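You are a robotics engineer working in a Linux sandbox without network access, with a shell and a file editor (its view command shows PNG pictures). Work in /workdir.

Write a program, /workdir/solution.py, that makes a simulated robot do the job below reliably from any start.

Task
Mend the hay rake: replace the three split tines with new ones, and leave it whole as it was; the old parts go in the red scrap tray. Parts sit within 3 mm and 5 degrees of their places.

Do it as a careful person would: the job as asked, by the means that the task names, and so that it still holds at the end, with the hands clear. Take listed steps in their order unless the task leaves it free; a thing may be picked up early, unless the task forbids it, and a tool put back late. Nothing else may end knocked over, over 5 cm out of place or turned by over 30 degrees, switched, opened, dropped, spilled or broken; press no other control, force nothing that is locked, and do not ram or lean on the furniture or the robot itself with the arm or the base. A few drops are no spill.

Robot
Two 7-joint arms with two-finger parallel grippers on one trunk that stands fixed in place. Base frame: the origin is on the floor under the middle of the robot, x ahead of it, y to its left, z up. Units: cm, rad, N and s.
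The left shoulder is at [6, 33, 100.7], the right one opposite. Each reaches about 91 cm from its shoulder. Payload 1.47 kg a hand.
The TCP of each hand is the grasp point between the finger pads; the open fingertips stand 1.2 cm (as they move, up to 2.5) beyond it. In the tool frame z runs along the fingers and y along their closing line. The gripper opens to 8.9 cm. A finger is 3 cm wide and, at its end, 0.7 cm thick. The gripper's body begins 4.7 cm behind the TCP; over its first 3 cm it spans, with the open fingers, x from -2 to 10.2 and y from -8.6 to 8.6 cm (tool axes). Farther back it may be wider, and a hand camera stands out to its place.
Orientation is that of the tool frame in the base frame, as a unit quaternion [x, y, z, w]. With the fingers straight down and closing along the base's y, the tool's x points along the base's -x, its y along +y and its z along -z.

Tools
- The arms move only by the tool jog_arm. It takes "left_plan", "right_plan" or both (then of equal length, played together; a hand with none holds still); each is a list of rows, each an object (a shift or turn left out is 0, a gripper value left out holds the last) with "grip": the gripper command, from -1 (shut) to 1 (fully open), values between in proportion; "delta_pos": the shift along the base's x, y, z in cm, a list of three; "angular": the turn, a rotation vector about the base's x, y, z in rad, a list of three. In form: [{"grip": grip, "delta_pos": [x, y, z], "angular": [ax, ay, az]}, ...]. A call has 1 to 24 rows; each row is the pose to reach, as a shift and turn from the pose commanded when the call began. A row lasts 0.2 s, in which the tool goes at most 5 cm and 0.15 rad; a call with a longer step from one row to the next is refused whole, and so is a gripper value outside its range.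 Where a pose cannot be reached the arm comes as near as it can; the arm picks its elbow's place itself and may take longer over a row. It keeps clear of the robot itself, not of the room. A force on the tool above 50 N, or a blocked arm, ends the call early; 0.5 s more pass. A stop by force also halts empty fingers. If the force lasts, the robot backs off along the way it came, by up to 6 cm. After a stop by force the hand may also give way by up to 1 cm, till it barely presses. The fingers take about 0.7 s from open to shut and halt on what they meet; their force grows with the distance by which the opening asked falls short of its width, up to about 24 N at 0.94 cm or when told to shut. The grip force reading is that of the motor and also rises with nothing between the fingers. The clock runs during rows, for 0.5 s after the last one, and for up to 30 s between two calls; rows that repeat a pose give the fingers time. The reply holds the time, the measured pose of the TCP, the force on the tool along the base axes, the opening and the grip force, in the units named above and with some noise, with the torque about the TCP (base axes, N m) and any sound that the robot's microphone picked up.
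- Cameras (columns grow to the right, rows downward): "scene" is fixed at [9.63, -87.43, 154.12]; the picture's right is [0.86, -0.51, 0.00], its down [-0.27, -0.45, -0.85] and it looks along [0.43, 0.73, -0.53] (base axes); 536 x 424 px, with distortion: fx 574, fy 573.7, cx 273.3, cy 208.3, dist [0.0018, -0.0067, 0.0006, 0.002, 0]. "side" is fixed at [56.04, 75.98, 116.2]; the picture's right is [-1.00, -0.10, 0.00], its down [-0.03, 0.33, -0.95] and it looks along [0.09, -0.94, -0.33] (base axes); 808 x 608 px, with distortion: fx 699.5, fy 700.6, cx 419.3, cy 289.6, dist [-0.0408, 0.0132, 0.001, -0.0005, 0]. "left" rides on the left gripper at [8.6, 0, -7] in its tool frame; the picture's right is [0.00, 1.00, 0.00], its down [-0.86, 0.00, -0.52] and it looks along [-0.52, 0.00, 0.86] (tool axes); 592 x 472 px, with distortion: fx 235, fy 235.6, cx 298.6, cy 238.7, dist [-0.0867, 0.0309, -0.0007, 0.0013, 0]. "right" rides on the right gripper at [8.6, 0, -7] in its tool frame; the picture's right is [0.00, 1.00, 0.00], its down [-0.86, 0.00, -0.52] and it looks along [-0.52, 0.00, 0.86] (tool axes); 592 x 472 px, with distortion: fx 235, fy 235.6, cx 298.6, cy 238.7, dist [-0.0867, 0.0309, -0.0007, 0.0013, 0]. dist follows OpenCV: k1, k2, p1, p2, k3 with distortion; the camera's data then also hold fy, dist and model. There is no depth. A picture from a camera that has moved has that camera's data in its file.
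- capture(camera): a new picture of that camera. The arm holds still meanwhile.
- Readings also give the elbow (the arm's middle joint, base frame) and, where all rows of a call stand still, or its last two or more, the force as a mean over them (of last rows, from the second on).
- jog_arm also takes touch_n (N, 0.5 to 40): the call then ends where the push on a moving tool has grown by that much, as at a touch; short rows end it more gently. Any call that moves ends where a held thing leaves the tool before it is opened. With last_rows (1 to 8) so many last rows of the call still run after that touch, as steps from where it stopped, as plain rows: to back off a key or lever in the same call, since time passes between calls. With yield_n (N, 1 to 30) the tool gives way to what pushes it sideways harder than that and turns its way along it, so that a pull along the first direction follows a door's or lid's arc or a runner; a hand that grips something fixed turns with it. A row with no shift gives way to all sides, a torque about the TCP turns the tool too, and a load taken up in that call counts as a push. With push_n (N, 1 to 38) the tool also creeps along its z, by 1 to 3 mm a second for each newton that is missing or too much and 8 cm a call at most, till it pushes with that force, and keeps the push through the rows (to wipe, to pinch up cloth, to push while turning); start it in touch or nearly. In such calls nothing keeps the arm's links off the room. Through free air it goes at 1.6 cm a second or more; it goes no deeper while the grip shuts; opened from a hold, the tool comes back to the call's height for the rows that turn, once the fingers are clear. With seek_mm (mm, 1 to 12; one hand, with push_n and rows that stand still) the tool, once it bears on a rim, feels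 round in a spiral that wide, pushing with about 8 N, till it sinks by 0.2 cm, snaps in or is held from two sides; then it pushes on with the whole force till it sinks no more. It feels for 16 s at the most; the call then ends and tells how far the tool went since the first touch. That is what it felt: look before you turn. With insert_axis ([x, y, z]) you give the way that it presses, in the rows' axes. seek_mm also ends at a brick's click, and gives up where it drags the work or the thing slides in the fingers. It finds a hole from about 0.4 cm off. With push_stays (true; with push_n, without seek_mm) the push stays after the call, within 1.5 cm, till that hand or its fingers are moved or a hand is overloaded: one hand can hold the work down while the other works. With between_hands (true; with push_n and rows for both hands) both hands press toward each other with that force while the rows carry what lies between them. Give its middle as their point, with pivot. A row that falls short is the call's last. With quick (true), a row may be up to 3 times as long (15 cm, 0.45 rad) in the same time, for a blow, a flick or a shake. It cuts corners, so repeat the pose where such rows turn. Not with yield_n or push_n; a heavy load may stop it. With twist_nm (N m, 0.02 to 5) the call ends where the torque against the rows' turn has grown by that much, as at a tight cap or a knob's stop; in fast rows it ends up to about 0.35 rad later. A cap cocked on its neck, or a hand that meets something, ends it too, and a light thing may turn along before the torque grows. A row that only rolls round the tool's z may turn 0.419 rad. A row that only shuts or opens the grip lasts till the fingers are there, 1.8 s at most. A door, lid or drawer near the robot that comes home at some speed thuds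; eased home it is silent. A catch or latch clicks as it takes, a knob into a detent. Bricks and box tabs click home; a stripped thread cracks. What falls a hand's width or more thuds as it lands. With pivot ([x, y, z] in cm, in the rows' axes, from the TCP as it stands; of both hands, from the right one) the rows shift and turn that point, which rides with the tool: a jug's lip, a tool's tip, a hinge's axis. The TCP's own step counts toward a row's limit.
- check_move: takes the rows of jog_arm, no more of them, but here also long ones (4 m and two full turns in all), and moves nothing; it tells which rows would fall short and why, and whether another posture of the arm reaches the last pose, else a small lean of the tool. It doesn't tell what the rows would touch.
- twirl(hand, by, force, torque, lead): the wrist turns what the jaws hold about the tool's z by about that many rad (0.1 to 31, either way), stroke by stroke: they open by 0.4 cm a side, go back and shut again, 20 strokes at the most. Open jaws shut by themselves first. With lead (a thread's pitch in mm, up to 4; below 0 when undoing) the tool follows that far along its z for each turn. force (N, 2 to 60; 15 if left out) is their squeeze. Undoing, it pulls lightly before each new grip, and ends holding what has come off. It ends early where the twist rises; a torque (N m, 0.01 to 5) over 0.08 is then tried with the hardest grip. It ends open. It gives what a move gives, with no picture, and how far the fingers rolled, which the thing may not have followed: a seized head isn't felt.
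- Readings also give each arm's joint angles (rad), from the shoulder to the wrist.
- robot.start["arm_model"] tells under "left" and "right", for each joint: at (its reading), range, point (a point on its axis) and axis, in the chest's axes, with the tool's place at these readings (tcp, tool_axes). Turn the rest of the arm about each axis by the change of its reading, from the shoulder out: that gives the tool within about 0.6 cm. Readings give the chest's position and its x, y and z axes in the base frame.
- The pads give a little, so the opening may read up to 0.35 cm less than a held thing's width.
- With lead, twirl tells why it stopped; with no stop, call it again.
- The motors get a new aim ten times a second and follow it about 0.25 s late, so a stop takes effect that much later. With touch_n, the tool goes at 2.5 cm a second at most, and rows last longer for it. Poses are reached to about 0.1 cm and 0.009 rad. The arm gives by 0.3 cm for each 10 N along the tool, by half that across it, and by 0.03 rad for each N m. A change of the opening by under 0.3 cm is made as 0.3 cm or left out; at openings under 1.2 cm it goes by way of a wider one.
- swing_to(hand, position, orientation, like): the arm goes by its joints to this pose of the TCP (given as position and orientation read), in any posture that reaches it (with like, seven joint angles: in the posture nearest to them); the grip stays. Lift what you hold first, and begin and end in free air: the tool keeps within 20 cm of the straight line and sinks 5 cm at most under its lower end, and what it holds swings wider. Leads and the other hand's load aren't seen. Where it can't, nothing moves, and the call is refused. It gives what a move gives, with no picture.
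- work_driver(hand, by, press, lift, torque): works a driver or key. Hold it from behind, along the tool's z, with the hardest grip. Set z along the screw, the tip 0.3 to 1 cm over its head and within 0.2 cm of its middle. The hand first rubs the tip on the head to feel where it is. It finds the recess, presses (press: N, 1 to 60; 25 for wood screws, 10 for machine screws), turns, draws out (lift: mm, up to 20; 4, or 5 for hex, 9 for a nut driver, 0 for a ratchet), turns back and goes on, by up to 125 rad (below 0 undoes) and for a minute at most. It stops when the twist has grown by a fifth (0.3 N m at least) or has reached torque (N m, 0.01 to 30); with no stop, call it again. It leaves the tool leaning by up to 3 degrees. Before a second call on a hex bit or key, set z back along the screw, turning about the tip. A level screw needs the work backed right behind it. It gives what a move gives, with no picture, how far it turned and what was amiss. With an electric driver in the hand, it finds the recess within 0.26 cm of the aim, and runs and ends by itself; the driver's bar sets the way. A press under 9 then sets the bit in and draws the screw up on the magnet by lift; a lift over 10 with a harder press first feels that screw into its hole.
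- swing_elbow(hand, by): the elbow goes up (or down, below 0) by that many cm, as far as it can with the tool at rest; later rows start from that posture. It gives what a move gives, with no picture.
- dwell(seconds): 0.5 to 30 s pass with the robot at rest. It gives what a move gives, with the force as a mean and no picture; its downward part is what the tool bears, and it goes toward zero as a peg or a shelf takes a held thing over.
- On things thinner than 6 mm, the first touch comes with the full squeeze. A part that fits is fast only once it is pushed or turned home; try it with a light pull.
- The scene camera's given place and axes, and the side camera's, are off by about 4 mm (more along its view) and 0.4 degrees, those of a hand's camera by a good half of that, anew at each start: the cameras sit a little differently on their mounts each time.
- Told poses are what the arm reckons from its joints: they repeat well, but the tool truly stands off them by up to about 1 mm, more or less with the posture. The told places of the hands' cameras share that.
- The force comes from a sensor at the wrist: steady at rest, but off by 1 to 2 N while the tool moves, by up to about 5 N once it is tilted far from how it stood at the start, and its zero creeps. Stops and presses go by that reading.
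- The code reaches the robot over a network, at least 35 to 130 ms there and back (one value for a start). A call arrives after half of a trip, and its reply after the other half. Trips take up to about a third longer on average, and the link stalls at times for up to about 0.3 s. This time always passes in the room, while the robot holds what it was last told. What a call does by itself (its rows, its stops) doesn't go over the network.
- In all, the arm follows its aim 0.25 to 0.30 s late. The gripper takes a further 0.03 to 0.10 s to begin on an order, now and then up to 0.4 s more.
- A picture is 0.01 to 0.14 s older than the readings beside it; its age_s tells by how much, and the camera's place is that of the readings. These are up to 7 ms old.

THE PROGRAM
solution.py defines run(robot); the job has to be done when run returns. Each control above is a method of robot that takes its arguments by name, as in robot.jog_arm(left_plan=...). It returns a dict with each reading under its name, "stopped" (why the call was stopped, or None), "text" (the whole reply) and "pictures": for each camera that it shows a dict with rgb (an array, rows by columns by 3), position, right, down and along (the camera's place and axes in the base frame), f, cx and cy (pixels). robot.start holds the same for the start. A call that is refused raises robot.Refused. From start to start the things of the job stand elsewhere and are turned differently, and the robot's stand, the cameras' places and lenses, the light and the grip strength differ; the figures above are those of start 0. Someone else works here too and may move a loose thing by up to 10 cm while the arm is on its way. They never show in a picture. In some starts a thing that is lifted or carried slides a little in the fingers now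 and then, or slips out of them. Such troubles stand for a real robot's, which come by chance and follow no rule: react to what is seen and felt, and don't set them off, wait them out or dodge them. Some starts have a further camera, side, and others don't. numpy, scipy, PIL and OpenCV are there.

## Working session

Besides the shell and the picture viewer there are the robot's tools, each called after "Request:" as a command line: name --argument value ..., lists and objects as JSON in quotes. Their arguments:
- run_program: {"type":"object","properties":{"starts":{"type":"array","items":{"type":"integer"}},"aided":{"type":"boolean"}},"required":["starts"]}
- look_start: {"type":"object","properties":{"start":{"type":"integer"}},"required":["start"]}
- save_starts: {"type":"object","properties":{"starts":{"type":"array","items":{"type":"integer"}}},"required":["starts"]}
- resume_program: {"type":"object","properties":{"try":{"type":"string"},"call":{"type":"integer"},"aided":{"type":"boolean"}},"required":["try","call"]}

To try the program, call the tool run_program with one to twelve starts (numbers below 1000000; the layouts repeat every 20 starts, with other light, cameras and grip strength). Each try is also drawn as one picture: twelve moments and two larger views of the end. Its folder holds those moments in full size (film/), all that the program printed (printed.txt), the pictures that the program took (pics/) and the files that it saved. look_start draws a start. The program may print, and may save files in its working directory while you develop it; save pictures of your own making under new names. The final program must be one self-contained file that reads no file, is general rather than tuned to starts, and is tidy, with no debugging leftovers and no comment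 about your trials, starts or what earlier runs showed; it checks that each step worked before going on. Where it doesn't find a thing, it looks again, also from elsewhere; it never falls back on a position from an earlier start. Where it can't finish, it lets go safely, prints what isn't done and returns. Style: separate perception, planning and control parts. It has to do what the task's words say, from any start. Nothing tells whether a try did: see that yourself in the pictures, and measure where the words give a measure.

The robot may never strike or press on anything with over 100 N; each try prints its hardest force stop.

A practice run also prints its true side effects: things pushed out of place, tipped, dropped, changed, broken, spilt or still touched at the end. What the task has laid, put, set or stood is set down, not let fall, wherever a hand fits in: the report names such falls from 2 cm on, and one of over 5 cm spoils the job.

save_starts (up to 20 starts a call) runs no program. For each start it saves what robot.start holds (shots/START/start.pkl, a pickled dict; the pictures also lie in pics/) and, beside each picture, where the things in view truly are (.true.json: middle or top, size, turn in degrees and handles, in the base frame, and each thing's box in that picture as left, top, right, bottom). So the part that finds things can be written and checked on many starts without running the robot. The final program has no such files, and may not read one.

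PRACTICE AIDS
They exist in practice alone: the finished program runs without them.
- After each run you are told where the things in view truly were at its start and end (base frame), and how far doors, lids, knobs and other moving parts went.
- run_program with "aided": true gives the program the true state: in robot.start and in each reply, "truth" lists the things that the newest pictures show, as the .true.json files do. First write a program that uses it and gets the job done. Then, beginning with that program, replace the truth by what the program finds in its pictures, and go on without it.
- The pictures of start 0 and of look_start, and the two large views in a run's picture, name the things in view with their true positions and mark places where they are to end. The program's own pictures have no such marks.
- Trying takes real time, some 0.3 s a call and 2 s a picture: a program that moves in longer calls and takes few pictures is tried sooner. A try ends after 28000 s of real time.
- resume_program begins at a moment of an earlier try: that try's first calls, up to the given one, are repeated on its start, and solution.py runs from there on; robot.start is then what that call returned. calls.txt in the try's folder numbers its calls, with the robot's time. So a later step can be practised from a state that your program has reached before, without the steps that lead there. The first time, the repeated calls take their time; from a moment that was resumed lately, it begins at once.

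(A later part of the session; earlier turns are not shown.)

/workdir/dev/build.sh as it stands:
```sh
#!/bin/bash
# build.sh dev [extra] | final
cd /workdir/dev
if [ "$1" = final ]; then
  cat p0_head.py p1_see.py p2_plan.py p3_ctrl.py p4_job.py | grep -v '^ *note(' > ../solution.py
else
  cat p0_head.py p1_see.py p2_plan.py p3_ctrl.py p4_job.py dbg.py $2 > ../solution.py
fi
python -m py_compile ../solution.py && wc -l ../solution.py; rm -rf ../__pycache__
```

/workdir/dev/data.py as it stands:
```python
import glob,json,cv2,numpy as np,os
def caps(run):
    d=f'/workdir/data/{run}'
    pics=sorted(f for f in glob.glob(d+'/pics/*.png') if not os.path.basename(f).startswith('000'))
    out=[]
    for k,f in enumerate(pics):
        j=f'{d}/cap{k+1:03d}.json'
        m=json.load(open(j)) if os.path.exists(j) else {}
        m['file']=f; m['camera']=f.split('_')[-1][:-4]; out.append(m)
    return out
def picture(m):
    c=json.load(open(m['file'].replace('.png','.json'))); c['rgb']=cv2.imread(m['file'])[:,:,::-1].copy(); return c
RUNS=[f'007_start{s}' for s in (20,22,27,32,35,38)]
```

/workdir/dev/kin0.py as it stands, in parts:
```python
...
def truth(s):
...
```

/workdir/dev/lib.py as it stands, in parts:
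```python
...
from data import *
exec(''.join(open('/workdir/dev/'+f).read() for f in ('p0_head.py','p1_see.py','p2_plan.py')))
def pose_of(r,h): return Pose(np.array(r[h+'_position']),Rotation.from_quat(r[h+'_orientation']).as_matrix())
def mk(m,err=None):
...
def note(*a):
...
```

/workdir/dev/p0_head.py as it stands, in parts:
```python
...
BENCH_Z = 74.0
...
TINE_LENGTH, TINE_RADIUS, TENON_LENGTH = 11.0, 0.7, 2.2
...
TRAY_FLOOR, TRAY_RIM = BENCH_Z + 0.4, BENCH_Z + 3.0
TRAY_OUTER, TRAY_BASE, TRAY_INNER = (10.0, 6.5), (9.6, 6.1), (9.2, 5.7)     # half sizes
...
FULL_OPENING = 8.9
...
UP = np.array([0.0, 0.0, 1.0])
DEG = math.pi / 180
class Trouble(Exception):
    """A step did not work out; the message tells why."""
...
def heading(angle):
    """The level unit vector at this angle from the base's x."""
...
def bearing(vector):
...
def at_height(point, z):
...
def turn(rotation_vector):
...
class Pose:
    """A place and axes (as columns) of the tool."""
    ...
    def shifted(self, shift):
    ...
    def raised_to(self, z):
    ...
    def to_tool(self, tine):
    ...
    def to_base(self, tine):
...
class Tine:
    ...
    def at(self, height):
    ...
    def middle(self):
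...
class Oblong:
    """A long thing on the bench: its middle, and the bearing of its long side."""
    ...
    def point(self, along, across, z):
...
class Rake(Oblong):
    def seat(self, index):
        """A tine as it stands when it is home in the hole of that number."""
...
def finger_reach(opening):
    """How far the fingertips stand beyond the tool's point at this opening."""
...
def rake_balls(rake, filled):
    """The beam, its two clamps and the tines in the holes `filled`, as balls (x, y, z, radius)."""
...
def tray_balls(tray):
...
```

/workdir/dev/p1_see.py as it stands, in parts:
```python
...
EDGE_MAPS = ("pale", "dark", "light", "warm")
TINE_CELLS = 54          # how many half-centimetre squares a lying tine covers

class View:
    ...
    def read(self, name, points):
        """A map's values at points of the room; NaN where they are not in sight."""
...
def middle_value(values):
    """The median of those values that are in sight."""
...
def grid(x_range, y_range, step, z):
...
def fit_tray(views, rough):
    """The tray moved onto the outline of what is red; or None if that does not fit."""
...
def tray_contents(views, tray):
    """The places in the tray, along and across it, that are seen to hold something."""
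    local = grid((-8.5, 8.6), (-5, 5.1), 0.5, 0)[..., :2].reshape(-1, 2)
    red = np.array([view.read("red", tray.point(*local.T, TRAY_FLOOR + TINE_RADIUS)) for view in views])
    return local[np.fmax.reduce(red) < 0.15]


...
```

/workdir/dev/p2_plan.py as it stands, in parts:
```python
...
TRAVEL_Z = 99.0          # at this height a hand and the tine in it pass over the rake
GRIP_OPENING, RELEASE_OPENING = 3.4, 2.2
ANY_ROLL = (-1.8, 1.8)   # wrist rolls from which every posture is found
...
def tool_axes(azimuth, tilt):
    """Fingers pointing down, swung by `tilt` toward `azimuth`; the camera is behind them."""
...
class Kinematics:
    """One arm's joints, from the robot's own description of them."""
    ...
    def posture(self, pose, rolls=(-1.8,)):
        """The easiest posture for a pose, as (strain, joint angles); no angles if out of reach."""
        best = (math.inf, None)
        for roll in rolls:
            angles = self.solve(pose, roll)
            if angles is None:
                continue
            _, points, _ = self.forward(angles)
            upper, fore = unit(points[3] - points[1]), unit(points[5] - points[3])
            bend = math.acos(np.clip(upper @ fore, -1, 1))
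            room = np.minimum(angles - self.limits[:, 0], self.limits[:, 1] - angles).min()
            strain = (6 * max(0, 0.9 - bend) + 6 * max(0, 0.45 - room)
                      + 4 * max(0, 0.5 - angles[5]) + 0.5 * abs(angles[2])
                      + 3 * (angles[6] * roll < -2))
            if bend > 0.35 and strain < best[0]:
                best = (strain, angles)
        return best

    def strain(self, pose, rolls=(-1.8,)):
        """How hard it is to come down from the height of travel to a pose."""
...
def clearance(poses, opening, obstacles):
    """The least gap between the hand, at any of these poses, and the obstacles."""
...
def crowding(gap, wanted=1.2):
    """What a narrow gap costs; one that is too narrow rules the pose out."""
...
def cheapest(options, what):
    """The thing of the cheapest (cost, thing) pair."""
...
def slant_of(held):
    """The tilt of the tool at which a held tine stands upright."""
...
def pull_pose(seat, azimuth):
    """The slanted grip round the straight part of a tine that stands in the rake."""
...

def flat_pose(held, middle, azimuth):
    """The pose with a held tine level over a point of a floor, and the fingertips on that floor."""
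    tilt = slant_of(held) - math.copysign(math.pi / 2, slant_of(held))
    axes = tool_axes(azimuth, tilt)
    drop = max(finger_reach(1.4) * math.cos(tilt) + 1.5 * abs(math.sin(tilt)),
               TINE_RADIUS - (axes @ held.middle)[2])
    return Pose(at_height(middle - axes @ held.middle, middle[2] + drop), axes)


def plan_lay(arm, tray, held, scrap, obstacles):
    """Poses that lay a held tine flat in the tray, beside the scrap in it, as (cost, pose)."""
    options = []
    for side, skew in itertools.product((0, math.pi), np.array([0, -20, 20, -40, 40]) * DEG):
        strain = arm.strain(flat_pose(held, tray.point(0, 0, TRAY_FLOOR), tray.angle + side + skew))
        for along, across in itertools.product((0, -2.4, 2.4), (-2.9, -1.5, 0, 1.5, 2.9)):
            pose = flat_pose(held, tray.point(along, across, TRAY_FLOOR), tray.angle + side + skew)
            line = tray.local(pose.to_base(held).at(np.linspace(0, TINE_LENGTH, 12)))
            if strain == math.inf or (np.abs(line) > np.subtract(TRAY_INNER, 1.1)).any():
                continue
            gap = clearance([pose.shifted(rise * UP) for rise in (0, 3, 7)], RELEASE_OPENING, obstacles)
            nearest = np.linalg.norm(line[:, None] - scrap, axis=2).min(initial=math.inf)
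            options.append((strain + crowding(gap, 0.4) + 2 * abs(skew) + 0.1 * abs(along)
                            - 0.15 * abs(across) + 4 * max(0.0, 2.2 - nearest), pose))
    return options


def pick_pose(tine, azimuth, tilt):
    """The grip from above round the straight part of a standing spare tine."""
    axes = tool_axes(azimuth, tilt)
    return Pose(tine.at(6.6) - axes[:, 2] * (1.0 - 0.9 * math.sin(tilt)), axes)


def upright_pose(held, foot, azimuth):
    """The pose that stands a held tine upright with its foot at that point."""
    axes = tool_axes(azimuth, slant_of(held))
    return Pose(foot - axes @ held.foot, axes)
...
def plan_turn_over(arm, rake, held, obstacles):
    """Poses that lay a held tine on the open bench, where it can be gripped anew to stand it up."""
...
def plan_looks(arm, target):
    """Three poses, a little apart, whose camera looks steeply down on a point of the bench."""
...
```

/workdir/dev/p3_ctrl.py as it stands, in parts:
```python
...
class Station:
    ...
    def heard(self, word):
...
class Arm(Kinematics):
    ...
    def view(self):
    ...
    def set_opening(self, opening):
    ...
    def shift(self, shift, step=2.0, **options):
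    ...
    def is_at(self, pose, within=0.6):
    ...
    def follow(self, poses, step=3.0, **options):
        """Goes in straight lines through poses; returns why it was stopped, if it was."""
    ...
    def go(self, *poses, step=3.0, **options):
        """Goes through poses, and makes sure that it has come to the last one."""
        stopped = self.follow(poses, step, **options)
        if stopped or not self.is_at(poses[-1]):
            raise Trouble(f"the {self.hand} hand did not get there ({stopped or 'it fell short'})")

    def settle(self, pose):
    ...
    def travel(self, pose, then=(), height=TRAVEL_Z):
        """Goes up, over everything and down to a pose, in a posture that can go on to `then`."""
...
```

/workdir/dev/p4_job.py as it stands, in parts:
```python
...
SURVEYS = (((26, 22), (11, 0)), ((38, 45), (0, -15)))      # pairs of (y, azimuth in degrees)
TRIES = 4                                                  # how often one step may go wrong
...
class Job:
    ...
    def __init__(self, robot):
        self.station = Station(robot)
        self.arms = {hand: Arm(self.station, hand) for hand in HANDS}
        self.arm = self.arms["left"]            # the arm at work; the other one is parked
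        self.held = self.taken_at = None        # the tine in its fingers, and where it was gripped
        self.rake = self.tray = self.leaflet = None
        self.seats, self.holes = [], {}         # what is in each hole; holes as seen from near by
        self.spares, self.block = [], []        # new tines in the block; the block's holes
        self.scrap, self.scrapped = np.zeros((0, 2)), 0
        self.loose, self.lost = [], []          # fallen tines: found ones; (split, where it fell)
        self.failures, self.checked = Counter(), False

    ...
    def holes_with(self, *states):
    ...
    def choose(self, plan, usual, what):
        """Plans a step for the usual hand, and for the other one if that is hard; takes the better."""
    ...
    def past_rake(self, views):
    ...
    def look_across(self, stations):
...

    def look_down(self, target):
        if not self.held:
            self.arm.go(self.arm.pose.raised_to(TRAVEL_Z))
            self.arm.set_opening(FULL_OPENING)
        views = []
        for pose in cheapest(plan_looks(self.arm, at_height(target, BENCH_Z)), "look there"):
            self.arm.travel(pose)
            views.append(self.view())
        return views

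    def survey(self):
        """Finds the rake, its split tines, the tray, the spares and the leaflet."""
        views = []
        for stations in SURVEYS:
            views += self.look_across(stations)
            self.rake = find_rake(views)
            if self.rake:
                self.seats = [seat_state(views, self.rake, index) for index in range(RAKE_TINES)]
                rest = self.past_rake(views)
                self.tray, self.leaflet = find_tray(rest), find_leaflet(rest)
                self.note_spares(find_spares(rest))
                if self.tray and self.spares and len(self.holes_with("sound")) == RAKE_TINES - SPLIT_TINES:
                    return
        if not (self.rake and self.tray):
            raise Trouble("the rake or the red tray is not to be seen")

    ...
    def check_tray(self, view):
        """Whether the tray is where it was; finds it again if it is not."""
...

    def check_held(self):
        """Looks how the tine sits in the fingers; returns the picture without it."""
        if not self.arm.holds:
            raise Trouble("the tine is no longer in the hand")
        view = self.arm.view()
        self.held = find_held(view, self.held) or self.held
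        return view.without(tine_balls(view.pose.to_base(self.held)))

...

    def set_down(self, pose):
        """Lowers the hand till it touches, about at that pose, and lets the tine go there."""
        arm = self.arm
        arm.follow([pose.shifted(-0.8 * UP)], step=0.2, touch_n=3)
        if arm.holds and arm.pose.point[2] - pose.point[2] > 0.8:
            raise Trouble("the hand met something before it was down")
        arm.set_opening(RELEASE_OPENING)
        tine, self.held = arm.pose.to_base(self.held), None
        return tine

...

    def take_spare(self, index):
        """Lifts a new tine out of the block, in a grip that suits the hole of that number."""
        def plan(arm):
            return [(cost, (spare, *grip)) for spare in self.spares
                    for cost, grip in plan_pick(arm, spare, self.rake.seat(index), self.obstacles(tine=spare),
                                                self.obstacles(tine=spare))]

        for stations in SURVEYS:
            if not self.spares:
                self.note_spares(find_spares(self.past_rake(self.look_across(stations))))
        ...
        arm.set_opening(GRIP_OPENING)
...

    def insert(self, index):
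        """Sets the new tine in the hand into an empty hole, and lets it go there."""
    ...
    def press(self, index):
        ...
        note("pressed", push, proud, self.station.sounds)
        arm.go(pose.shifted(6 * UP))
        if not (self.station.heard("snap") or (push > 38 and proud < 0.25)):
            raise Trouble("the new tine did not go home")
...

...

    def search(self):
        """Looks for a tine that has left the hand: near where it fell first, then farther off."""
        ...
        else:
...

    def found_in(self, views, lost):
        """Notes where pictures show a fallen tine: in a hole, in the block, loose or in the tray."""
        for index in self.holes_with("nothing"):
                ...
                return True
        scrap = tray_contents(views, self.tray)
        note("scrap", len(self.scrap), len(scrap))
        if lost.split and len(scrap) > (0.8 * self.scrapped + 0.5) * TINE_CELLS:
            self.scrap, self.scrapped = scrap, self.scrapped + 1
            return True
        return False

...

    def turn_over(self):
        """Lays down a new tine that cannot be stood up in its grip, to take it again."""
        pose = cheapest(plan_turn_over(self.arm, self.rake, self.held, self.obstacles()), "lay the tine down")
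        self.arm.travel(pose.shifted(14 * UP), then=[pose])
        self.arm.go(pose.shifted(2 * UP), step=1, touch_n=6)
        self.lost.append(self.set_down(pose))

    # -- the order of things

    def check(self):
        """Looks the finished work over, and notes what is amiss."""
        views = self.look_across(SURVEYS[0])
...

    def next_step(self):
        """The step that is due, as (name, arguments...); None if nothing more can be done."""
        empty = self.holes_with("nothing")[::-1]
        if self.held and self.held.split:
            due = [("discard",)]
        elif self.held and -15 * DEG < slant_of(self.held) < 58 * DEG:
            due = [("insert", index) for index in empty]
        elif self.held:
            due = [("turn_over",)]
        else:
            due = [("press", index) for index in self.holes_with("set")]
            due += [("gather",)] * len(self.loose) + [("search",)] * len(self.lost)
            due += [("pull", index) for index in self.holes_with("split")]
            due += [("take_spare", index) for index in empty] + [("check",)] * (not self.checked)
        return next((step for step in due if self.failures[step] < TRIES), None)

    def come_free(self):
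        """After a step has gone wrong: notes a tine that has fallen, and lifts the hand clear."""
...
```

```bash
cd /workdir/dev && cat kin0.py mont.py; cat > t7.py <<'E'
from lib import *
from kin0 import truth
for s in range(20):
    d,rk,sp,tray=truth(s)
    L,R=Kinematics(d,'left'),Kinematics(d,'right')
    rake=Rake(at_height(rk.mean(0),0),bearing(rk[-1]-rk[0])); tray=Oblong(at_height(tray['top'],0),tray['yaw']*DEG)
    held=pull_pose(rake.seat(2),0).to_tool(rake.seat(2))
    st=[[R.strain(flat_pose(held,tray.point(0,0,TRAY_FLOOR),tray.angle+side+sk*DEG)) for sk in (-40,-20,0,20,40)] for side in (0,math.pi)]
    print(s,tray.middle[:2],round(tray.angle/DEG),rake.middle[:2],round(rake.angle/DEG),np.round(st,1).tolist(), held)
E
python t7.py
```

```text
import numpy as np, pickle, json
from scipy.spatial.transform import Rotation as Rot
def rot(v): return Rot.from_rotvec(v).as_matrix()
def tool(az,tilt):
    """tilt>0: tool points toward azimuth az, camera below/behind"""
    return rot([0,0,az])@rot([0,-tilt,0])@np.diag([-1.,1,-1])
class Model:
    def __init__(s,m,chest):
        s.at=np.array(m['at']); s.rng=np.array(m['range']); s.p=np.array(m['point'])+chest; s.a=np.array(m['axis']); s.a/=np.linalg.norm(s.a,axis=1)[:,None]
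        s.tcp=np.array(m['tcp'])+chest; s.R=Rot.from_matrix(np.array(m['tool_axes']).T).as_matrix()
        s.K=np.array([[[0,-a[2],a[1]],[a[2],0,-a[0]],[-a[1],a[0],0]] for a in s.a]); s.K2=s.K@s.K
    def fk(s,q):
        R=np.eye(3); t=np.zeros(3); P=[];A=[]
        d=q-s.at
        Rs=np.eye(3)+np.sin(d)[:,None,None]*s.K+(1-np.cos(d))[:,None,None]*s.K2
        for i in range(7):
            P.append(R@s.p[i]+t);A.append(R@s.a[i])
            t=t+R@(s.p[i]-Rs[i]@s.p[i]); R=R@Rs[i]
        return R@s.tcp+t,R@s.R,np.array(P),np.array(A)
    def ik(s,p,R,q,n=60):
        q=q.copy()
        for _ in range(n):
            x,Rx,P,A=s.fk(q)
            e=np.r_[p-x,30*Rot.from_matrix(R@Rx.T).as_rotvec()]
            if np.linalg.norm(e)<0.03: break
            J=np.vstack([np.cross(A,x-P).T,30*A.T])
            dq=J.T@np.linalg.solve(J@J.T+1.0*np.eye(6),e)
            dq*=min(1,0.3/np.abs(dq).max())
            q=np.clip(q+dq,s.rng[:,0]+.05,s.rng[:,1]-.05)
        return q,np.linalg.norm(e)
def truth(s):
    d=pickle.load(open(f'/workdir/shots/{s}/start.pkl','rb'))
    th={}
    for c in d['pictures']:
        for t in json.load(open(f'/workdir/shots/{s}/pics/000_{c}.true.json'))['things']:
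            th[(t['name'],tuple(t.get('centre',t.get('top'))))]=t
    T=list(th.values())
    rake=sorted([t['centre'] for t in T if 'tine' in t['name'] and t['centre'][2]>82],key=lambda c:c[1])
    sp=sorted([t['centre'] for t in T if t['name']=='ash tine' and t['centre'][2]<82],key=lambda c:c[1])
    tray=[t for t in T if 'top' in t][0]
    return d,np.array(rake),np.array(sp),tray
if __name__=='__main__':
  np.set_printoptions(precision=2,suppress=True,linewidth=200)
  for s in [0,3,4,8,15,19]:
    d,rake,sp,tray=truth(s)
    M={h:Model(d['arm_model'][h],np.array(d['chest position'])) for h in('left','right')}
    print('==',s)
    def tr(h,p,az,t):
        m=M[h]; x,R0,_,_=m.fk(m.at); R=tool(np.radians(az),np.radians(t)); q=m.at
        rv=Rot.from_matrix(R@R0.T).as_rotvec()
        for u in np.linspace(0,1,8)[1:]: q,e=m.ik(x+(p-x)*u,rot(rv*u)@R0,q)
        return f'{e:.1f} {q}'
    for i in (2,7):
        for az in (0,25): print('R pull',i,az,tr('right',rake[i]+[0,0,0.5],az,45))
    print('L pull 7',tr('left',rake[7]+[0,0,0.5],0,45))
    for h,az in(('right',-90),('left',90)): print(h,'tray',tr(h,np.array(tray['top'])+[0,0,3],az,-45))
    for t in (0,20,45):
        print('L hole2',t,tr('left',rake[2]+[0,0,1.5],0,t),' spare',tr('left',sp[0]+[0,0,1.5],0,t),tr('left',sp[2]+[0,0,1.5],0,t))
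import sys,cv2,numpy as np
def mont(files,out,cols=3,size=(592,472),crop=None):
    ims=[]
    for f in files:
        im=cv2.imread(f)
        if crop: im=im[crop[1]:crop[3],crop[0]:crop[2]]
        im=cv2.resize(im,size,interpolation=cv2.INTER_AREA if im.shape[1]>size[0] else cv2.INTER_CUBIC)
        cv2.putText(im,f.split('/')[-1][:-4],(5,18),0,0.6,(0,255,255),2); ims.append(im)
    while len(ims)%cols: ims.append(np.zeros_like(ims[0]))
    cv2.imwrite(out,np.vstack([np.hstack(ims[i:i+cols]) for i in range(0,len(ims),cols)]))
if __name__=='__main__':
    mont(sys.argv[2:],'/workdir/view/m.png',int(sys.argv[1]))
0 [ 74.4 -15.6] 98 [61.26 -2.63] 86 [[inf, inf, inf, inf, 3.5], [0.1, 0.5, inf, inf, inf]] Tine(foot=array([3.82, 0.  , 5.37]), axis=array([-0.71,  0.  , -0.71]), split=False)
1 [ 59.9 -22. ] -96 [51.48  9.04] 84 [[0.5, 0.1, 0.1, 0.0, 1.1], [inf, inf, inf, inf, 3.6]] Tine(foot=array([3.82, 0.  , 5.37]), axis=array([-0.71,  0.  , -0.71]), split=False)
2 [ 64.1 -19.5] -85 [50.    9.38] 95 [[0.2, 0.1, 0.0, 1.6, inf], [inf, inf, inf, inf, 3.1]] Tine(foot=array([3.82, 0.  , 5.37]), axis=array([-0.71,  0.  , -0.71]), split=False)
3 [ 61.2 -14.5] -89 [49.31 15.3 ] 91 [[0.7, 0.1, 0.1, 0.0, 2.9], [inf, inf, inf, inf, 3.6]] Tine(foot=array([3.82, 0.  , 5.37]), axis=array([-0.71,  0.  , -0.71]), split=False)
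4 [ 54.9 -28.1] -93 [44.84  2.37] 87 [[0.1, 0.1, 0.0, 0.0, 0.0], [inf, inf, inf, inf, 3.2]] Tine(foot=array([3.82, 0.  , 5.37]), axis=array([-0.71,  0.  , -0.71]), split=False)
5 [ 59.5 -19.7] -92 [49.08 10.72] 88 [[0.5, 0.1, 0.1, 0.0, 1.3], [inf, inf, inf, inf, 3.0]] Tine(foot=array([3.82, 0.  , 5.37]), axis=array([-0.71,  0.  , -0.71]), split=False)
6 [ 62.3 -23.3] -87 [49.34  6.12] 93 [[0.1, 0.1, 0.0, 0.6, inf], [inf, inf, inf, inf, 3.1]] Tine(foot=array([3.82, 0.  , 5.37]), axis=array([-0.71,  0.  , -0.71]), split=False)
7 [ 58.7 -31.3] -96 [50.61 -0.18] 84 [[0.1, 0.1, 0.0, 0.0, 1.3], [inf, inf, inf, inf, 3.1]] Tine(foot=array([3.82, 0.  , 5.37]), axis=array([-0.71,  0.  , -0.71]), split=False)
8 [ 54.  -31.1] -92 [43.36 -0.8 ] 88 [[0.1, 0.1, 0.0, 0.0, 0.2], [inf, inf, inf, inf, 4.8]] Tine(foot=array([3.82, 0.  , 5.37]), axis=array([-0.71,  0.  , -0.71]), split=False)
9 [ 61.5 -22.4] -86 [47.7   6.64] 94 [[0.1, 0.1, 0.0, 0.4, inf], [inf, inf, inf, inf, 3.0]] Tine(foot=array([3.82, 0.  , 5.37]), axis=array([-0.71,  0.  , -0.71]), split=False)
10 [ 68.8 -21.5] -87 [55.8   7.84] 93 [[0.2, 0.1, 0.4, inf, inf], [inf, inf, inf, inf, 3.2]] Tine(foot=array([3.82, 0.  , 5.37]), axis=array([-0.71,  0.  , -0.71]), split=False)
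11 [ 58.1 -26. ] -85 [44.22  2.96] 95 [[0.1, 0.1, 0.0, 0.0, 2.0], [inf, inf, inf, inf, 3.1]] Tine(foot=array([3.82, 0.  , 5.37]), axis=array([-0.71,  0.  , -0.71]), split=False)
12 [ 59.2 -27.5] -93 [49.02  2.92] 87 [[0.1, 0.1, 0.0, 0.0, 1.6], [inf, inf, inf, inf, 3.0]] Tine(foot=array([3.82, 0.  , 5.37]), axis=array([-0.71,  0.  , -0.71]), split=False)
13 [ 63.5 -15.5] -89 [51.4  14.22] 91 [[0.6, 0.1, 0.1, 0.6, inf], [inf, inf, inf, inf, 3.6]] Tine(foot=array([3.82, 0.  , 5.37]), axis=array([-0.71,  0.  , -0.71]), split=False)
14 [ 58.6 -21.9] -85 [44.29  6.89] 95 [[0.1, 0.1, 0.0, 0.0, 2.0], [inf, inf, inf, inf, 3.0]] Tine(foot=array([3.82, 0.  , 5.37]), axis=array([-0.71,  0.  , -0.71]), split=False)
15 [ 57.2 -12.3] -87 [43.98 16.97] 93 [[0.6, 0.1, 0.1, 0.0, 0.9], [inf, inf, inf, inf, 3.6]] Tine(foot=array([3.82, 0.  , 5.37]), axis=array([-0.71,  0.  , -0.71]), split=False)
16 [ 58.1 -26.4] -89 [46.04  3.3 ] 91 [[0.1, 0.1, 0.0, 0.0, 1.5], [inf, inf, inf, inf, 3.1]] Tine(foot=array([3.82, 0.  , 5.37]), axis=array([-0.71,  0.  , -0.71]), split=False)
17 [ 64.6 -20.5] -87 [51.81  9.  ] 93 [[0.2, 0.1, 0.0, 1.6, inf], [inf, inf, inf, inf, 3.1]] Tine(foot=array([3.82, 0.  , 5.37]), axis=array([-0.71,  0.  , -0.71]), split=False)
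18 [ 56.1 -27.5] -96 [47.97  3.6 ] 84 [[0.1, 0.1, 0.0, 0.0, 0.0], [inf, inf, inf, inf, 3.1]] Tine(foot=array([3.82, 0.  , 5.37]), axis=array([-0.71,  0.  , -0.71]), split=False)
19 [75.  -6.9] 93 [61.44 -1.33] 86 [[inf, inf, inf, inf, 5.9], [0.8, 0.3, inf, inf, inf]] Tine(foot=array([3.82, 0.  , 5.37]), axis=array([-0.71,  0.  , -0.71]), split=False)
```

```bash
cd /workdir/dev && cat > t8.py <<'E'
from lib import *
ims=[]
for run in RUNS+['008_start0','008_start1','008_start22']:
    C=caps(run)
    for k,m in enumerate(C):
        if 'readings' not in m: continue
        h=m['camera']; r=m['readings']
        tr=[t for t in m['truth'] if 'top' in t]
        if not tr or r[h+'_grip_width']<8: continue
        tray=Oblong(at_height(tr[0]['top'],0),tr[0]['yaw']*DEG)
        n=len({tuple(t['centre']) for t in m['truth'] if 'tine' in t['name'] and (np.abs(tray.local(np.array(t['centre'])))<TRAY_OUTER).all()})
        v=mk(m); 
        t2=fit_tray([v],tray)
        if t2 is None: continue
        local = grid((-8.5, 8.6), (-5, 5.1), 0.5, 0)[..., :2].reshape(-1, 2)
        red=v.read('red',t2.point(*local.T,TRAY_FLOOR+0.7)); dk=v.read('dark',t2.point(*local.T,TRAY_FLOOR+0.7)); dk=dk-np.nanmedian(dk)
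        d=np.linalg.norm(v.origin[:2]-tray.middle[:2])
        print(run,k+1,h,'d %.0f'%d,'n',n,'seen',np.isfinite(red).sum(),'med %.2f'%np.nanmedian(red),[int((red<t).sum()) for t in (0.15,0.3,0.5,0.7,0.9)],[int((dk>t).sum()) for t in (0.8,1.2,1.6)])
E
python t8.py
```

```text
007_start20 1 left d 55 n 0 seen 687 med 1.00 [148, 159, 165, 177, 192] [85, 76, 45]
007_start20 2 right d 44 n 0 seen 735 med 1.00 [87, 98, 113, 125, 146] [55, 38, 17]
007_start20 3 left d 51 n 0 seen 735 med 1.00 [118, 132, 145, 161, 188] [124, 104, 76]
007_start20 4 right d 44 n 0 seen 735 med 1.00 [99, 109, 116, 128, 142] [82, 60, 44]
007_start22 1 left d 50 n 0 seen 299 med 1.00 [16, 19, 21, 23, 25] [28, 25, 20]
007_start22 2 right d 34 n 0 seen 735 med 1.00 [43, 49, 58, 66, 73] [0, 0, 0]
007_start22 3 left d 45 n 0 seen 735 med 1.00 [103, 111, 122, 130, 140] [1, 0, 0]
007_start22 4 right d 33 n 0 seen 735 med 1.00 [0, 0, 0, 0, 44] [0, 0, 0]
007_start27 2 right d 33 n 0 seen 735 med 1.00 [37, 40, 48, 53, 139] [0, 0, 0]
007_start27 3 left d 50 n 0 seen 734 med 1.00 [137, 148, 153, 162, 170] [15, 9, 7]
007_start27 4 right d 28 n 0 seen 735 med 0.80 [12, 12, 17, 129, 478] [0, 0, 0]
007_start32 3 left d 48 n 0 seen 735 med 1.00 [108, 117, 123, 129, 137] [8, 4, 2]
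007_start35 1 left d 40 n 0 seen 397 med 1.00 [14, 14, 14, 15, 15] [0, 0, 0]
007_start35 2 right d 27 n 0 seen 735 med 1.00 [0, 0, 0, 0, 13] [0, 0, 0]
007_start35 3 left d 35 n 0 seen 735 med 1.00 [36, 39, 43, 46, 51] [0, 0, 0]
007_start35 4 right d 28 n 0 seen 735 med 1.00 [0, 0, 0, 0, 73] [1, 0, 0]
007_start38 2 right d 29 n 0 seen 735 med 0.85 [23, 28, 30, 117, 496] [0, 0, 0]
007_start38 3 left d 46 n 0 seen 735 med 1.00 [102, 107, 113, 118, 125] [0, 0, 0]
007_start38 4 right d 25 n 0 seen 735 med 0.65 [0, 0, 34, 416, 636] [0, 0, 0]
008_start0 1 left d 57 n 0 seen 455 med 1.00 [99, 102, 105, 114, 126] [0, 0, 0]
008_start0 2 left d 57 n 0 seen 455 med 1.00 [99, 102, 106, 111, 126] [0, 0, 0]
008_start0 3 left d 52 n 0 seen 735 med 1.00 [90, 108, 127, 147, 168] [107, 84, 60]
008_start0 4 right d 44 n 0 seen 735 med 1.00 [86, 97, 106, 118, 132] [64, 52, 34]
008_start0 5 right d 44 n 0 seen 735 med 1.00 [84, 97, 107, 114, 124] [63, 54, 36]
008_start0 6 right d 45 n 0 seen 735 med 1.00 [77, 95, 110, 126, 148] [78, 60, 30]
008_start0 12 right d 1 n 1 seen 735 med 1.00 [25, 31, 37, 42, 50] [66, 54, 41]
008_start1 3 left d 44 n 0 seen 735 med 1.00 [108, 114, 122, 129, 144] [0, 0, 0]
008_start1 4 right d 29 n 0 seen 735 med 0.85 [0, 0, 0, 27, 602] [0, 0, 0]
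008_start1 5 right d 29 n 0 seen 735 med 0.86 [0, 0, 0, 17, 531] [0, 0, 0]
008_start1 6 right d 32 n 0 seen 735 med 1.00 [34, 39, 45, 55, 132] [0, 0, 0]
008_start1 37 left d 32 n 3 seen 443 med 1.00 [75, 98, 110, 115, 122] [149, 120, 49]
008_start1 38 left d 41 n 3 seen 15 med 1.00 [0, 0, 0, 0, 0] [0, 0, 0]
008_start1 40 left d 46 n 3 seen 91 med 1.00 [0, 0, 0, 0, 2] [6, 2, 1]
008_start1 43 left d 50 n 3 seen 705 med 0.82 [188, 235, 295, 338, 371] [198, 117, 45]
008_start1 45 left d 56 n 3 seen 262 med 1.00 [56, 58, 65, 69, 79] [27, 6, 0]
008_start1 46 left d 34 n 3 seen 659 med 1.00 [91, 119, 141, 172, 191] [182, 122, 18]
008_start1 65 left d 44 n 3 seen 735 med 1.00 [175, 219, 254, 283, 314] [186, 101, 18]
008_start1 66 right d 29 n 3 seen 735 med 0.72 [87, 140, 174, 327, 595] [164, 47, 2]
008_start1 67 right d 32 n 3 seen 735 med 0.78 [125, 161, 209, 310, 441] [151, 48, 0]
008_start22 1 left d 53 n 0 seen 56 med 1.00 [0, 0, 0, 0, 0] [0, 0, 0]
008_start22 2 left d 53 n 0 seen 56 med 1.00 [0, 0, 0, 0, 0] [0, 0, 0]
008_start22 3 left d 46 n 0 seen 735 med 1.00 [101, 109, 117, 123, 138] [1, 0, 0]
008_start22 4 right d 33 n 0 seen 735 med 1.00 [0, 0, 0, 0, 57] [0, 0, 0]
008_start22 5 right d 33 n 0 seen 735 med 1.00 [0, 0, 0, 0, 39] [0, 0, 0]
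008_start22 6 right d 35 n 0 seen 735 med 1.00 [44, 46, 51, 55, 66] [0, 0, 0]
008_start22 12 right d 3 n 1 seen 735 med 1.00 [34, 37, 42, 46, 55] [140, 71, 49]
008_start22 18 right d 3 n 2 seen 735 med 1.00 [67, 76, 85, 102, 118] [131, 98, 17]
008_start22 52 left d 53 n 3 seen 65 med 1.00 [0, 0, 0, 0, 0] [1, 0, 0]
008_start22 53 left d 46 n 3 seen 735 med 1.00 [175, 216, 244, 262, 291] [184, 127, 57]
008_start22 54 right d 33 n 3 seen 735 med 0.98 [92, 125, 167, 200, 309] [172, 56, 0]
008_start22 55 right d 35 n 3 seen 735 med 1.00 [140, 179, 226, 261, 301] [192, 91, 2]
```

```bash
cd /workdir/dev && python - <<'E'
import re
def sub(f,a,b):
    s=open(f).read(); assert s.count(a)==1,(f,a,s.count(a)); open(f,'w').write(s.replace(a,b))
sub('p1_see.py','TINE_CELLS = 54          # how many half-centimetre squares a lying tine covers','TINE_CELLS = 40          # how many half-centimetre squares a lying tine covers')
sub('p1_see.py','''    red = np.array([view.read("red", tray.point(*local.T, TRAY_FLOOR + TINE_RADIUS)) for view in views])
    return local[np.fmax.reduce(red) < 0.15]''','''    red = np.fmax.reduce([view.read("red", tray.point(*local.T, TRAY_FLOOR + TINE_RADIUS)) for view in views])
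    return local[red < 0.5 * middle_value(red)]''')
s=open('p2_plan.py').read()
a=s.index('def plan_lay('); b=s.index('def pick_pose(')
s=s[:a]+'''def plan_lay(arm, tray, held, scrap, obstacles):
    """Poses that lay a held tine flat in the tray, as (cost, pose).

    A tine goes beside the scrap and as near to a long wall as it can, to leave room for the next.
    """
    options = []
    obstacles = obstacles[np.linalg.norm(obstacles[:, :2] - tray.middle[:2], axis=1) < 35]
    for skew, side in itertools.product(np.array([0, -10, 10, -20, 20, -35, 35, -50, 50]) * DEG, (0, math.pi)):
        azimuth, places = tray.angle + side + skew, []
        if (any(cost < 3 * abs(skew) for cost, _ in options)
                or arm.strain(flat_pose(held, tray.point(0, 0, TRAY_FLOOR), azimuth), ANY_ROLL) == math.inf):
            continue
        for along, across in itertools.product((0, -2.4, 2.4), np.linspace(-3.2, 3.2, 17)):
            pose = flat_pose(held, tray.point(along, across, TRAY_FLOOR), azimuth)
            line = tray.local(pose.to_base(held).at(np.linspace(0, TINE_LENGTH, 12)))
            if (np.abs(line) < np.subtract(TRAY_INNER, 1.1)).all():
                gap = clearance([pose.shifted(rise * UP) for rise in (0, 3, 7)], RELEASE_OPENING, obstacles)
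                beside = np.linalg.norm(line[:, None] - scrap, axis=2).min(initial=2.1)
                places.append((crowding(gap, 0.4) + 3 * abs(skew) + 0.05 * abs(along)
                               + 0.3 * (3.2 - abs(across)) + 4 * (2.1 - beside), pose))
        options += [(cost + arm.strain(pose, ANY_ROLL), pose)
                    for cost, pose in sorted(places, key=lambda pair: pair[0])[:8]]
    return options


'''+s[b:]
open('p2_plan.py','w').write(s)
sub('p3_ctrl.py','''        stopped = self.follow(poses, step, **options)
        if stopped or not self.is_at(poses[-1]):''','''        stopped = self.follow(poses, step, **options)
        if not stopped and not self.is_at(poses[-1]) and self.is_at(poses[-1], 2.0):
            stopped = self.follow(poses[-1:], step, **options)      # it set out bent by a load
        if stopped or not self.is_at(poses[-1]):''')
E
cat > t7.py <<'E'
from lib import *
from kin0 import truth
for s in (0,19,10,2,4,13):
    d,rk,sp,tray=truth(s)
    L,R=Kinematics(d,'left'),Kinematics(d,'right')
    rake=Rake(at_height(rk.mean(0),0),bearing(rk[-1]-rk[0])); tray=Oblong(at_height(tray['top'],0),tray['yaw']*DEG)
    held=pull_pose(rake.seat(2),0).to_tool(rake.seat(2))
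    ob=np.vstack([rake_balls(rake,range(9)),tray_balls(tray)])
    local = grid((-8.5, 8.6), (-5, 5.1), 0.5, 0)[..., :2].reshape(-1, 2); scrap=np.zeros((0,2)); o=[]; t0=time.time()
    for k in range(3):
        c,p=min(plan_lay(R,tray,held,scrap,ob),key=lambda x:x[0]); t=p.to_base(held)
        line=tray.local(t.at(np.linspace(0,11,40))); scrap=np.vstack([scrap,local[np.linalg.norm(local[:,None]-line,axis=2).min(1)<0.47]])
        o.append(f'{c:.2f} {tray.local(t.middle)} az {bearing(t.axis)/DEG-tray.angle/DEG:.0f} q6 {R.posture(p,ANY_ROLL)[1][6]:.1f}')
    print(s,' | '.join(o),round(time.time()-t0,1))
E
python t7.py
```

```text
0 1.46 [-0. -2.] az -200 q6 -2.0 | 2.62 [-2.4  1.2] az -215 q6 -1.9 | 5.73 [2.4 0.8] az -200 q6 -1.9 2.0
19 1.33 [ 0.  -2.4] az -190 q6 -1.9 | 2.49 [0.  1.2] az -200 q6 -1.8 | 5.15 [-2.4  2.4] az -200 q6 -1.8 1.2
10 0.16 [-0.   2.8] az 0 q6 -2.2 | 0.79 [-0.  -2.8] az -10 q6 -2.1 | 1.06 [-2.4  0.4] az 0 q6 -2.2 1.8
2 0.16 [0.  2.8] az 180 q6 2.3 | 0.16 [-0.  -2.8] az 0 q6 -2.2 | 0.88 [-0.  -0.4] az 0 q6 -2.2 1.7
4 0.15 [0.  2.8] az 180 q6 2.5 | 0.16 [ 0.  -2.8] az 180 q6 2.4 | 0.88 [0.  0.4] az 180 q6 2.5 1.6
13 0.17 [-0.  -2.8] az -0 q6 -2.2 | 0.17 [-0.   2.8] az -0 q6 -2.3 | 0.89 [ 0.  -0.4] az -0 q6 -2.2 1.4
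```

```bash
cd /workdir/dev && python - <<'E'
def sub(f,a,b):
    s=open(f).read(); assert s.count(a)==1,(f,a,s.count(a)); open(f,'w').write(s.replace(a,b))
s=open('p2_plan.py').read()
a=s.index('def flat_pose('); b=s.index('def pick_pose(')
s=s[:a]+'''def flat_pose(held, middle, azimuth, lean=0.0):
    """The pose with a held tine level over a point of a floor, and the fingertips on that floor.

    `lean` is the hand's roll round the tine.
    """
    tilt = slant_of(held) - math.copysign(math.pi / 2, slant_of(held))
    axes = turn(lean * heading(azimuth)) @ tool_axes(azimuth, tilt)
    drop = max(np.abs(axes[2]) @ (1.5, TINE_RADIUS + 0.7, finger_reach(2 * TINE_RADIUS)),
               TINE_RADIUS - (axes @ held.middle)[2])
    return Pose(at_height(middle - axes @ held.middle, middle[2] + drop), axes)


def tray_places(tray, held, azimuth, lean, scrap, obstacles):
    """Poses of one attitude that lay a held tine flat in the tray, as (cost, pose), the best first.

    A tine goes beside the scrap and as near to a long wall as it can, to leave room for the next.
    """
    places = []
    for along, across in itertools.product((0, -2.4, 2.4), np.linspace(-3.2, 3.2, 17)):
        pose = flat_pose(held, tray.point(along, across, TRAY_FLOOR), azimuth, lean)
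        line = tray.local(pose.to_base(held).at(np.linspace(0, TINE_LENGTH, 12)))
        if (np.abs(line) < np.subtract(TRAY_INNER, 1.1)).all():
            gap = clearance([pose.shifted(rise * UP) for rise in (0, 3, 7)], RELEASE_OPENING, obstacles)
            beside = np.linalg.norm(line[:, None] - scrap, axis=2).min(initial=2.1)
            places.append((crowding(gap, 0.4) + 0.05 * abs(along) + 0.3 * (3.2 - abs(across))
                           + 4 * (2.1 - beside), pose))
    return sorted(places, key=lambda pair: pair[0])


def plan_lay(arm, tray, held, scrap, obstacles):
    """Poses that lay a held tine flat in the tray, as (cost, pose)."""
    options = []
    obstacles = obstacles[np.linalg.norm(obstacles[:, :2] - tray.middle[:2], axis=1) < 35]
    for skew, lean, side in itertools.product(np.array([0, -10, 10, -20, 20, -35, 35, -50, 50]) * DEG,
                                              np.array([0, -10, 10, -20, 20]) * DEG, (0, math.pi)):
        azimuth, awkward = tray.angle + side + skew, 4 * abs(skew) + 2 * abs(lean)
        if (all(cost > awkward for cost, _ in options)
                and arm.strain(flat_pose(held, tray.point(0, 0, TRAY_FLOOR), azimuth, lean), ANY_ROLL) < math.inf):
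            options += [(cost + awkward + arm.strain(pose, ANY_ROLL), pose)
                        for cost, pose in tray_places(tray, held, azimuth, lean, scrap, obstacles)[:5]]
    return options


'''+s[b:]
open('p2_plan.py','w').write(s)
sub('p2_plan.py','+ 3 * (angles[6] * roll < -2))','+ 0.6 * (roll > 0) + 3 * (angles[6] * roll < -2))')
E
sed -i 's/q6 {R/lean {math.asin(p.axes[2,1])\/DEG:.0f} q6 {R/' t7.py; python t7.py
```

```text
0 1.79 [-0.   2.8] az -190 lean 20 q6 -2.4 | 1.43 [ 2.4 -2.8] az -180 lean 10 q6 -2.3 | 2.54 [ 2.4 -0.4] az -180 lean 20 q6 -2.5 5.7
19 1.51 [ 0.  -2.4] az -190 lean 0 q6 -1.9 | 1.76 [-0.   2.8] az -190 lean 20 q6 -2.3 | 2.72 [-2.4 -0.4] az -190 lean 10 q6 -2.1 3.7
10 0.16 [-0.   2.8] az 0 lean 0 q6 -2.2 | 0.61 [ 0.  -2.8] az 0 lean 10 q6 -2.3 | 1.06 [-2.4  0.4] az 0 lean 0 q6 -2.2 2.2
2 0.16 [-0.  -2.8] az 0 lean 0 q6 -2.2 | 0.17 [0.  2.8] az 0 lean 0 q6 -2.3 | 0.88 [-0.  -0.4] az 0 lean 0 q6 -2.2 2.0
4 0.16 [0.  2.8] az 0 lean 0 q6 -2.5 | 0.16 [-0.  -2.8] az 0 lean 0 q6 -2.4 | 0.88 [-0.   0.4] az 0 lean 0 q6 -2.4 2.2
13 0.17 [-0.  -2.8] az -0 lean 0 q6 -2.2 | 0.17 [-0.   2.8] az -0 lean 0 q6 -2.3 | 0.89 [ 0.  -0.4] az -0 lean 0 q6 -2.2 1.7
```

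View /workdir/start0/pics/000_scene.png

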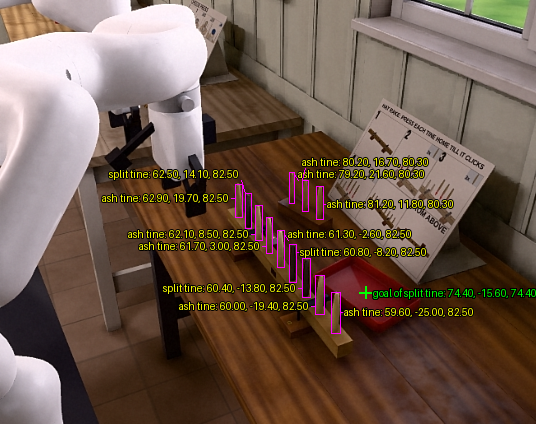

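```bash
cd /workdir && ls data/008_start22/pics/*.png | sed -n '5,12p;28,40p'
```

```text
data/008_start22/pics/008_left.png
data/008_start22/pics/009_left.png
data/008_start22/pics/013_left.png
data/008_start22/pics/021_right.png
data/008_start22/pics/022_right.png
data/008_start22/pics/026_right.png
data/008_start22/pics/031_right.png
data/008_start22/pics/033_right.png
data/008_start22/pics/129_right.png
data/008_start22/pics/137_left.png
data/008_start22/pics/139_left.png
data/008_start22/pics/145_left.png
data/008_start22/pics/148_left.png
data/008_start22/pics/151_left.png
data/008_start22/pics/161_left.png
data/008_start22/pics/181_left.png
data/008_start22/pics/204_left.png
data/008_start22/pics/229_left.png
data/008_start22/pics/253_left.png
data/008_start22/pics/255_left.png
data/008_start22/pics/261_left.png
```

```bash
cd /workdir/dev && python - <<'E'
def sub(f,a,b):
    s=open(f).read(); assert s.count(a)==1,(f,a,s.count(a)); open(f,'w').write(s.replace(a,b))
def between(f,a,b,new):
    s=open(f).read(); i=s.index(a); j=s.index(b,i); open(f,'w').write(s[:i]+new+s[j:])
sub('p2_plan.py','''axis=1) < 35]
''','''axis=1) < 35]
    obstacles[obstacles[:, 2] > TRAY_RIM, 3] += 0.8         # only the tray's own walls may come close
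''')
J='p4_job.py'
between(J,'    def look_down(','    def survey(','''    def look_down(self, target):
        """Pictures of a place on the bench from above; with the hand at work if it holds a tine."""
        def plan(arm):
            return plan_looks(arm, at_height(target, BENCH_Z)) if arm is self.arm or not self.held else []

        arm, poses = self.choose(plan, self.arm.hand, "look there")
        views = []
        for pose in poses:
            arm.travel(pose)
            if not (self.held or views):
                arm.set_opening(FULL_OPENING)
            views.append(self.view())
        return views

''')
sub(J,'''    def check_held(self):''','''    def count_scrap(self, views):
        """Whether pictures from above show one more tine in the tray than before."""
        scrap = tray_contents(self.past_rake(views), self.tray)
        note("scrap", len(self.scrap), len(scrap))
        more = len(scrap) - len(self.scrap) > 0.4 * TINE_CELLS
        if more:
            self.scrap, self.scrapped = scrap, self.scrapped + 1
        return more

    def check_held(self):''')
between(J,'    def set_down(','    def take_spare(','''    def lower(self, pose):
        """Lowers the hand till it touches; returns how far above that pose this was."""
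        stopped = self.arm.follow([pose.shifted(-0.8 * UP)], step=0.2, touch_n=3)
        if not self.arm.holds:
            raise Trouble(f"the tine is no longer in the hand ({stopped})")
        return self.arm.pose.point[2] - pose.point[2]

    def let_go(self):
        """Leaves a held tine lying, and lifts the hand; the tine counts as lost until it is seen."""
        self.arm.set_opening(RELEASE_OPENING)
        self.lost.insert(0, self.arm.pose.to_base(self.held))
        self.held = None
        self.arm.go(self.arm.pose.raised_to(TRAVEL_Z))
        self.arm.set_opening(FULL_OPENING)

    def discard(self):
        """Lays the split tine in the hand flat in the tray."""
        def over_tray():
            taken = np.vstack([self.scrap, *self.bumps])
            pose = cheapest(plan_lay(arm, self.tray, self.held, taken, self.obstacles()), "reach the tray")
            arm.travel(pose.raised_to(TRAVEL_Z), then=[pose])
            return pose

        arm = self.arm
        over_tray()
        self.check_tray(self.check_held())
        pose = over_tray()
        arm.go(pose.shifted(12 * UP))
        arm.go(pose.shifted(3 * UP), step=1, touch_n=6)
        if not self.check_tray(self.view()):
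            raise Trouble("the tray has been moved")
        if self.lower(pose) > (0.8 if len(self.bumps) < 2 else 2.0):
            self.bumps.append(self.tray.local(pose.to_base(self.held).middle))
            raise Trouble("the hand met something before it was down")
        self.bumps = []
        self.let_go()
        if self.count_scrap([arm.view()]):
            self.lost.pop(0)

''')
sub(J,'''        self.scrap, self.scrapped = np.zeros((0, 2)), 0
''','''        self.scrap, self.scrapped = np.zeros((0, 2)), 0     # where the tray is covered; by how many
        self.bumps = []                         # places in the tray where the hand met something
''')
sub(J,'''        arm.go(pose.shifted(6 * UP))
        if not (self.station.heard("snap")''','''        arm.shift(6 * UP)
        if not (self.station.heard("snap")''')
between(J,'    def search(','    def found_in(','''    def search(self, lost):
        """Looks for a tine that has left the hand: near where it fell first, then farther off."""
        tries = self.failures["search", lost]
        views = self.look_across(SURVEYS[tries // 2]) if tries % 2 else self.look_down(lost.middle)
        if not (self.found_in(views, lost) or lost.split and self.count_scrap(self.look_down(self.tray.middle))):
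            raise Trouble("a fallen tine is not to be seen")
        self.lost.remove(lost)

''')
between(J,'''        scrap = tray_contents(views, self.tray)
        note("scrap", len(self.scrap), len(scrap))
        if lost.split''','        return False','')
sub(J,'in a hole, in the block, loose or in the tray.','in a hole, in the block or loose.')
between(J,'    def next_step(','    def come_free(','''    def next_step(self):
        """The step that is due, as (name, arguments...); None if nothing more can be done."""
        empty = self.holes_with("nothing")[::-1]
        if self.held and self.held.split:
            due = [("discard",), ("turn_over",)]
        elif self.held:
            due = [("insert", index) for index in empty if -15 * DEG < slant_of(self.held) < 58 * DEG]
            due += [("turn_over",)]
        else:
            due = [("press", index) for index in self.holes_with("set")]
            due += [("gather",)] * len(self.loose) + [("search", tine) for tine in self.lost]
            due += [("pull", index) for index in self.holes_with("split")]
            due += [("take_spare", index) for index in empty] + [("check",)] * (not self.checked)
        return next((step for step in due if self.failures[step] < TRIES), None)

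''')
between(J,'    def turn_over(','    # -- the order','''    def turn_over(self):
        """Lays a tine on the bench whose grip does not serve, to take it again."""
        pose = cheapest(plan_turn_over(self.arm, self.rake, self.held, self.obstacles()), "lay the tine down")
        self.arm.travel(pose.shifted(14 * UP), then=[pose])
        self.arm.go(pose.shifted(2 * UP), step=1, touch_n=6)
        self.lower(pose)
        self.let_go()
        self.failures = Counter({step: count for step, count in self.failures.items()
                                 if step[0] not in ("discard", "insert")})

''')
E
./build.sh dev
```

```text
1631 ../solution.py
```

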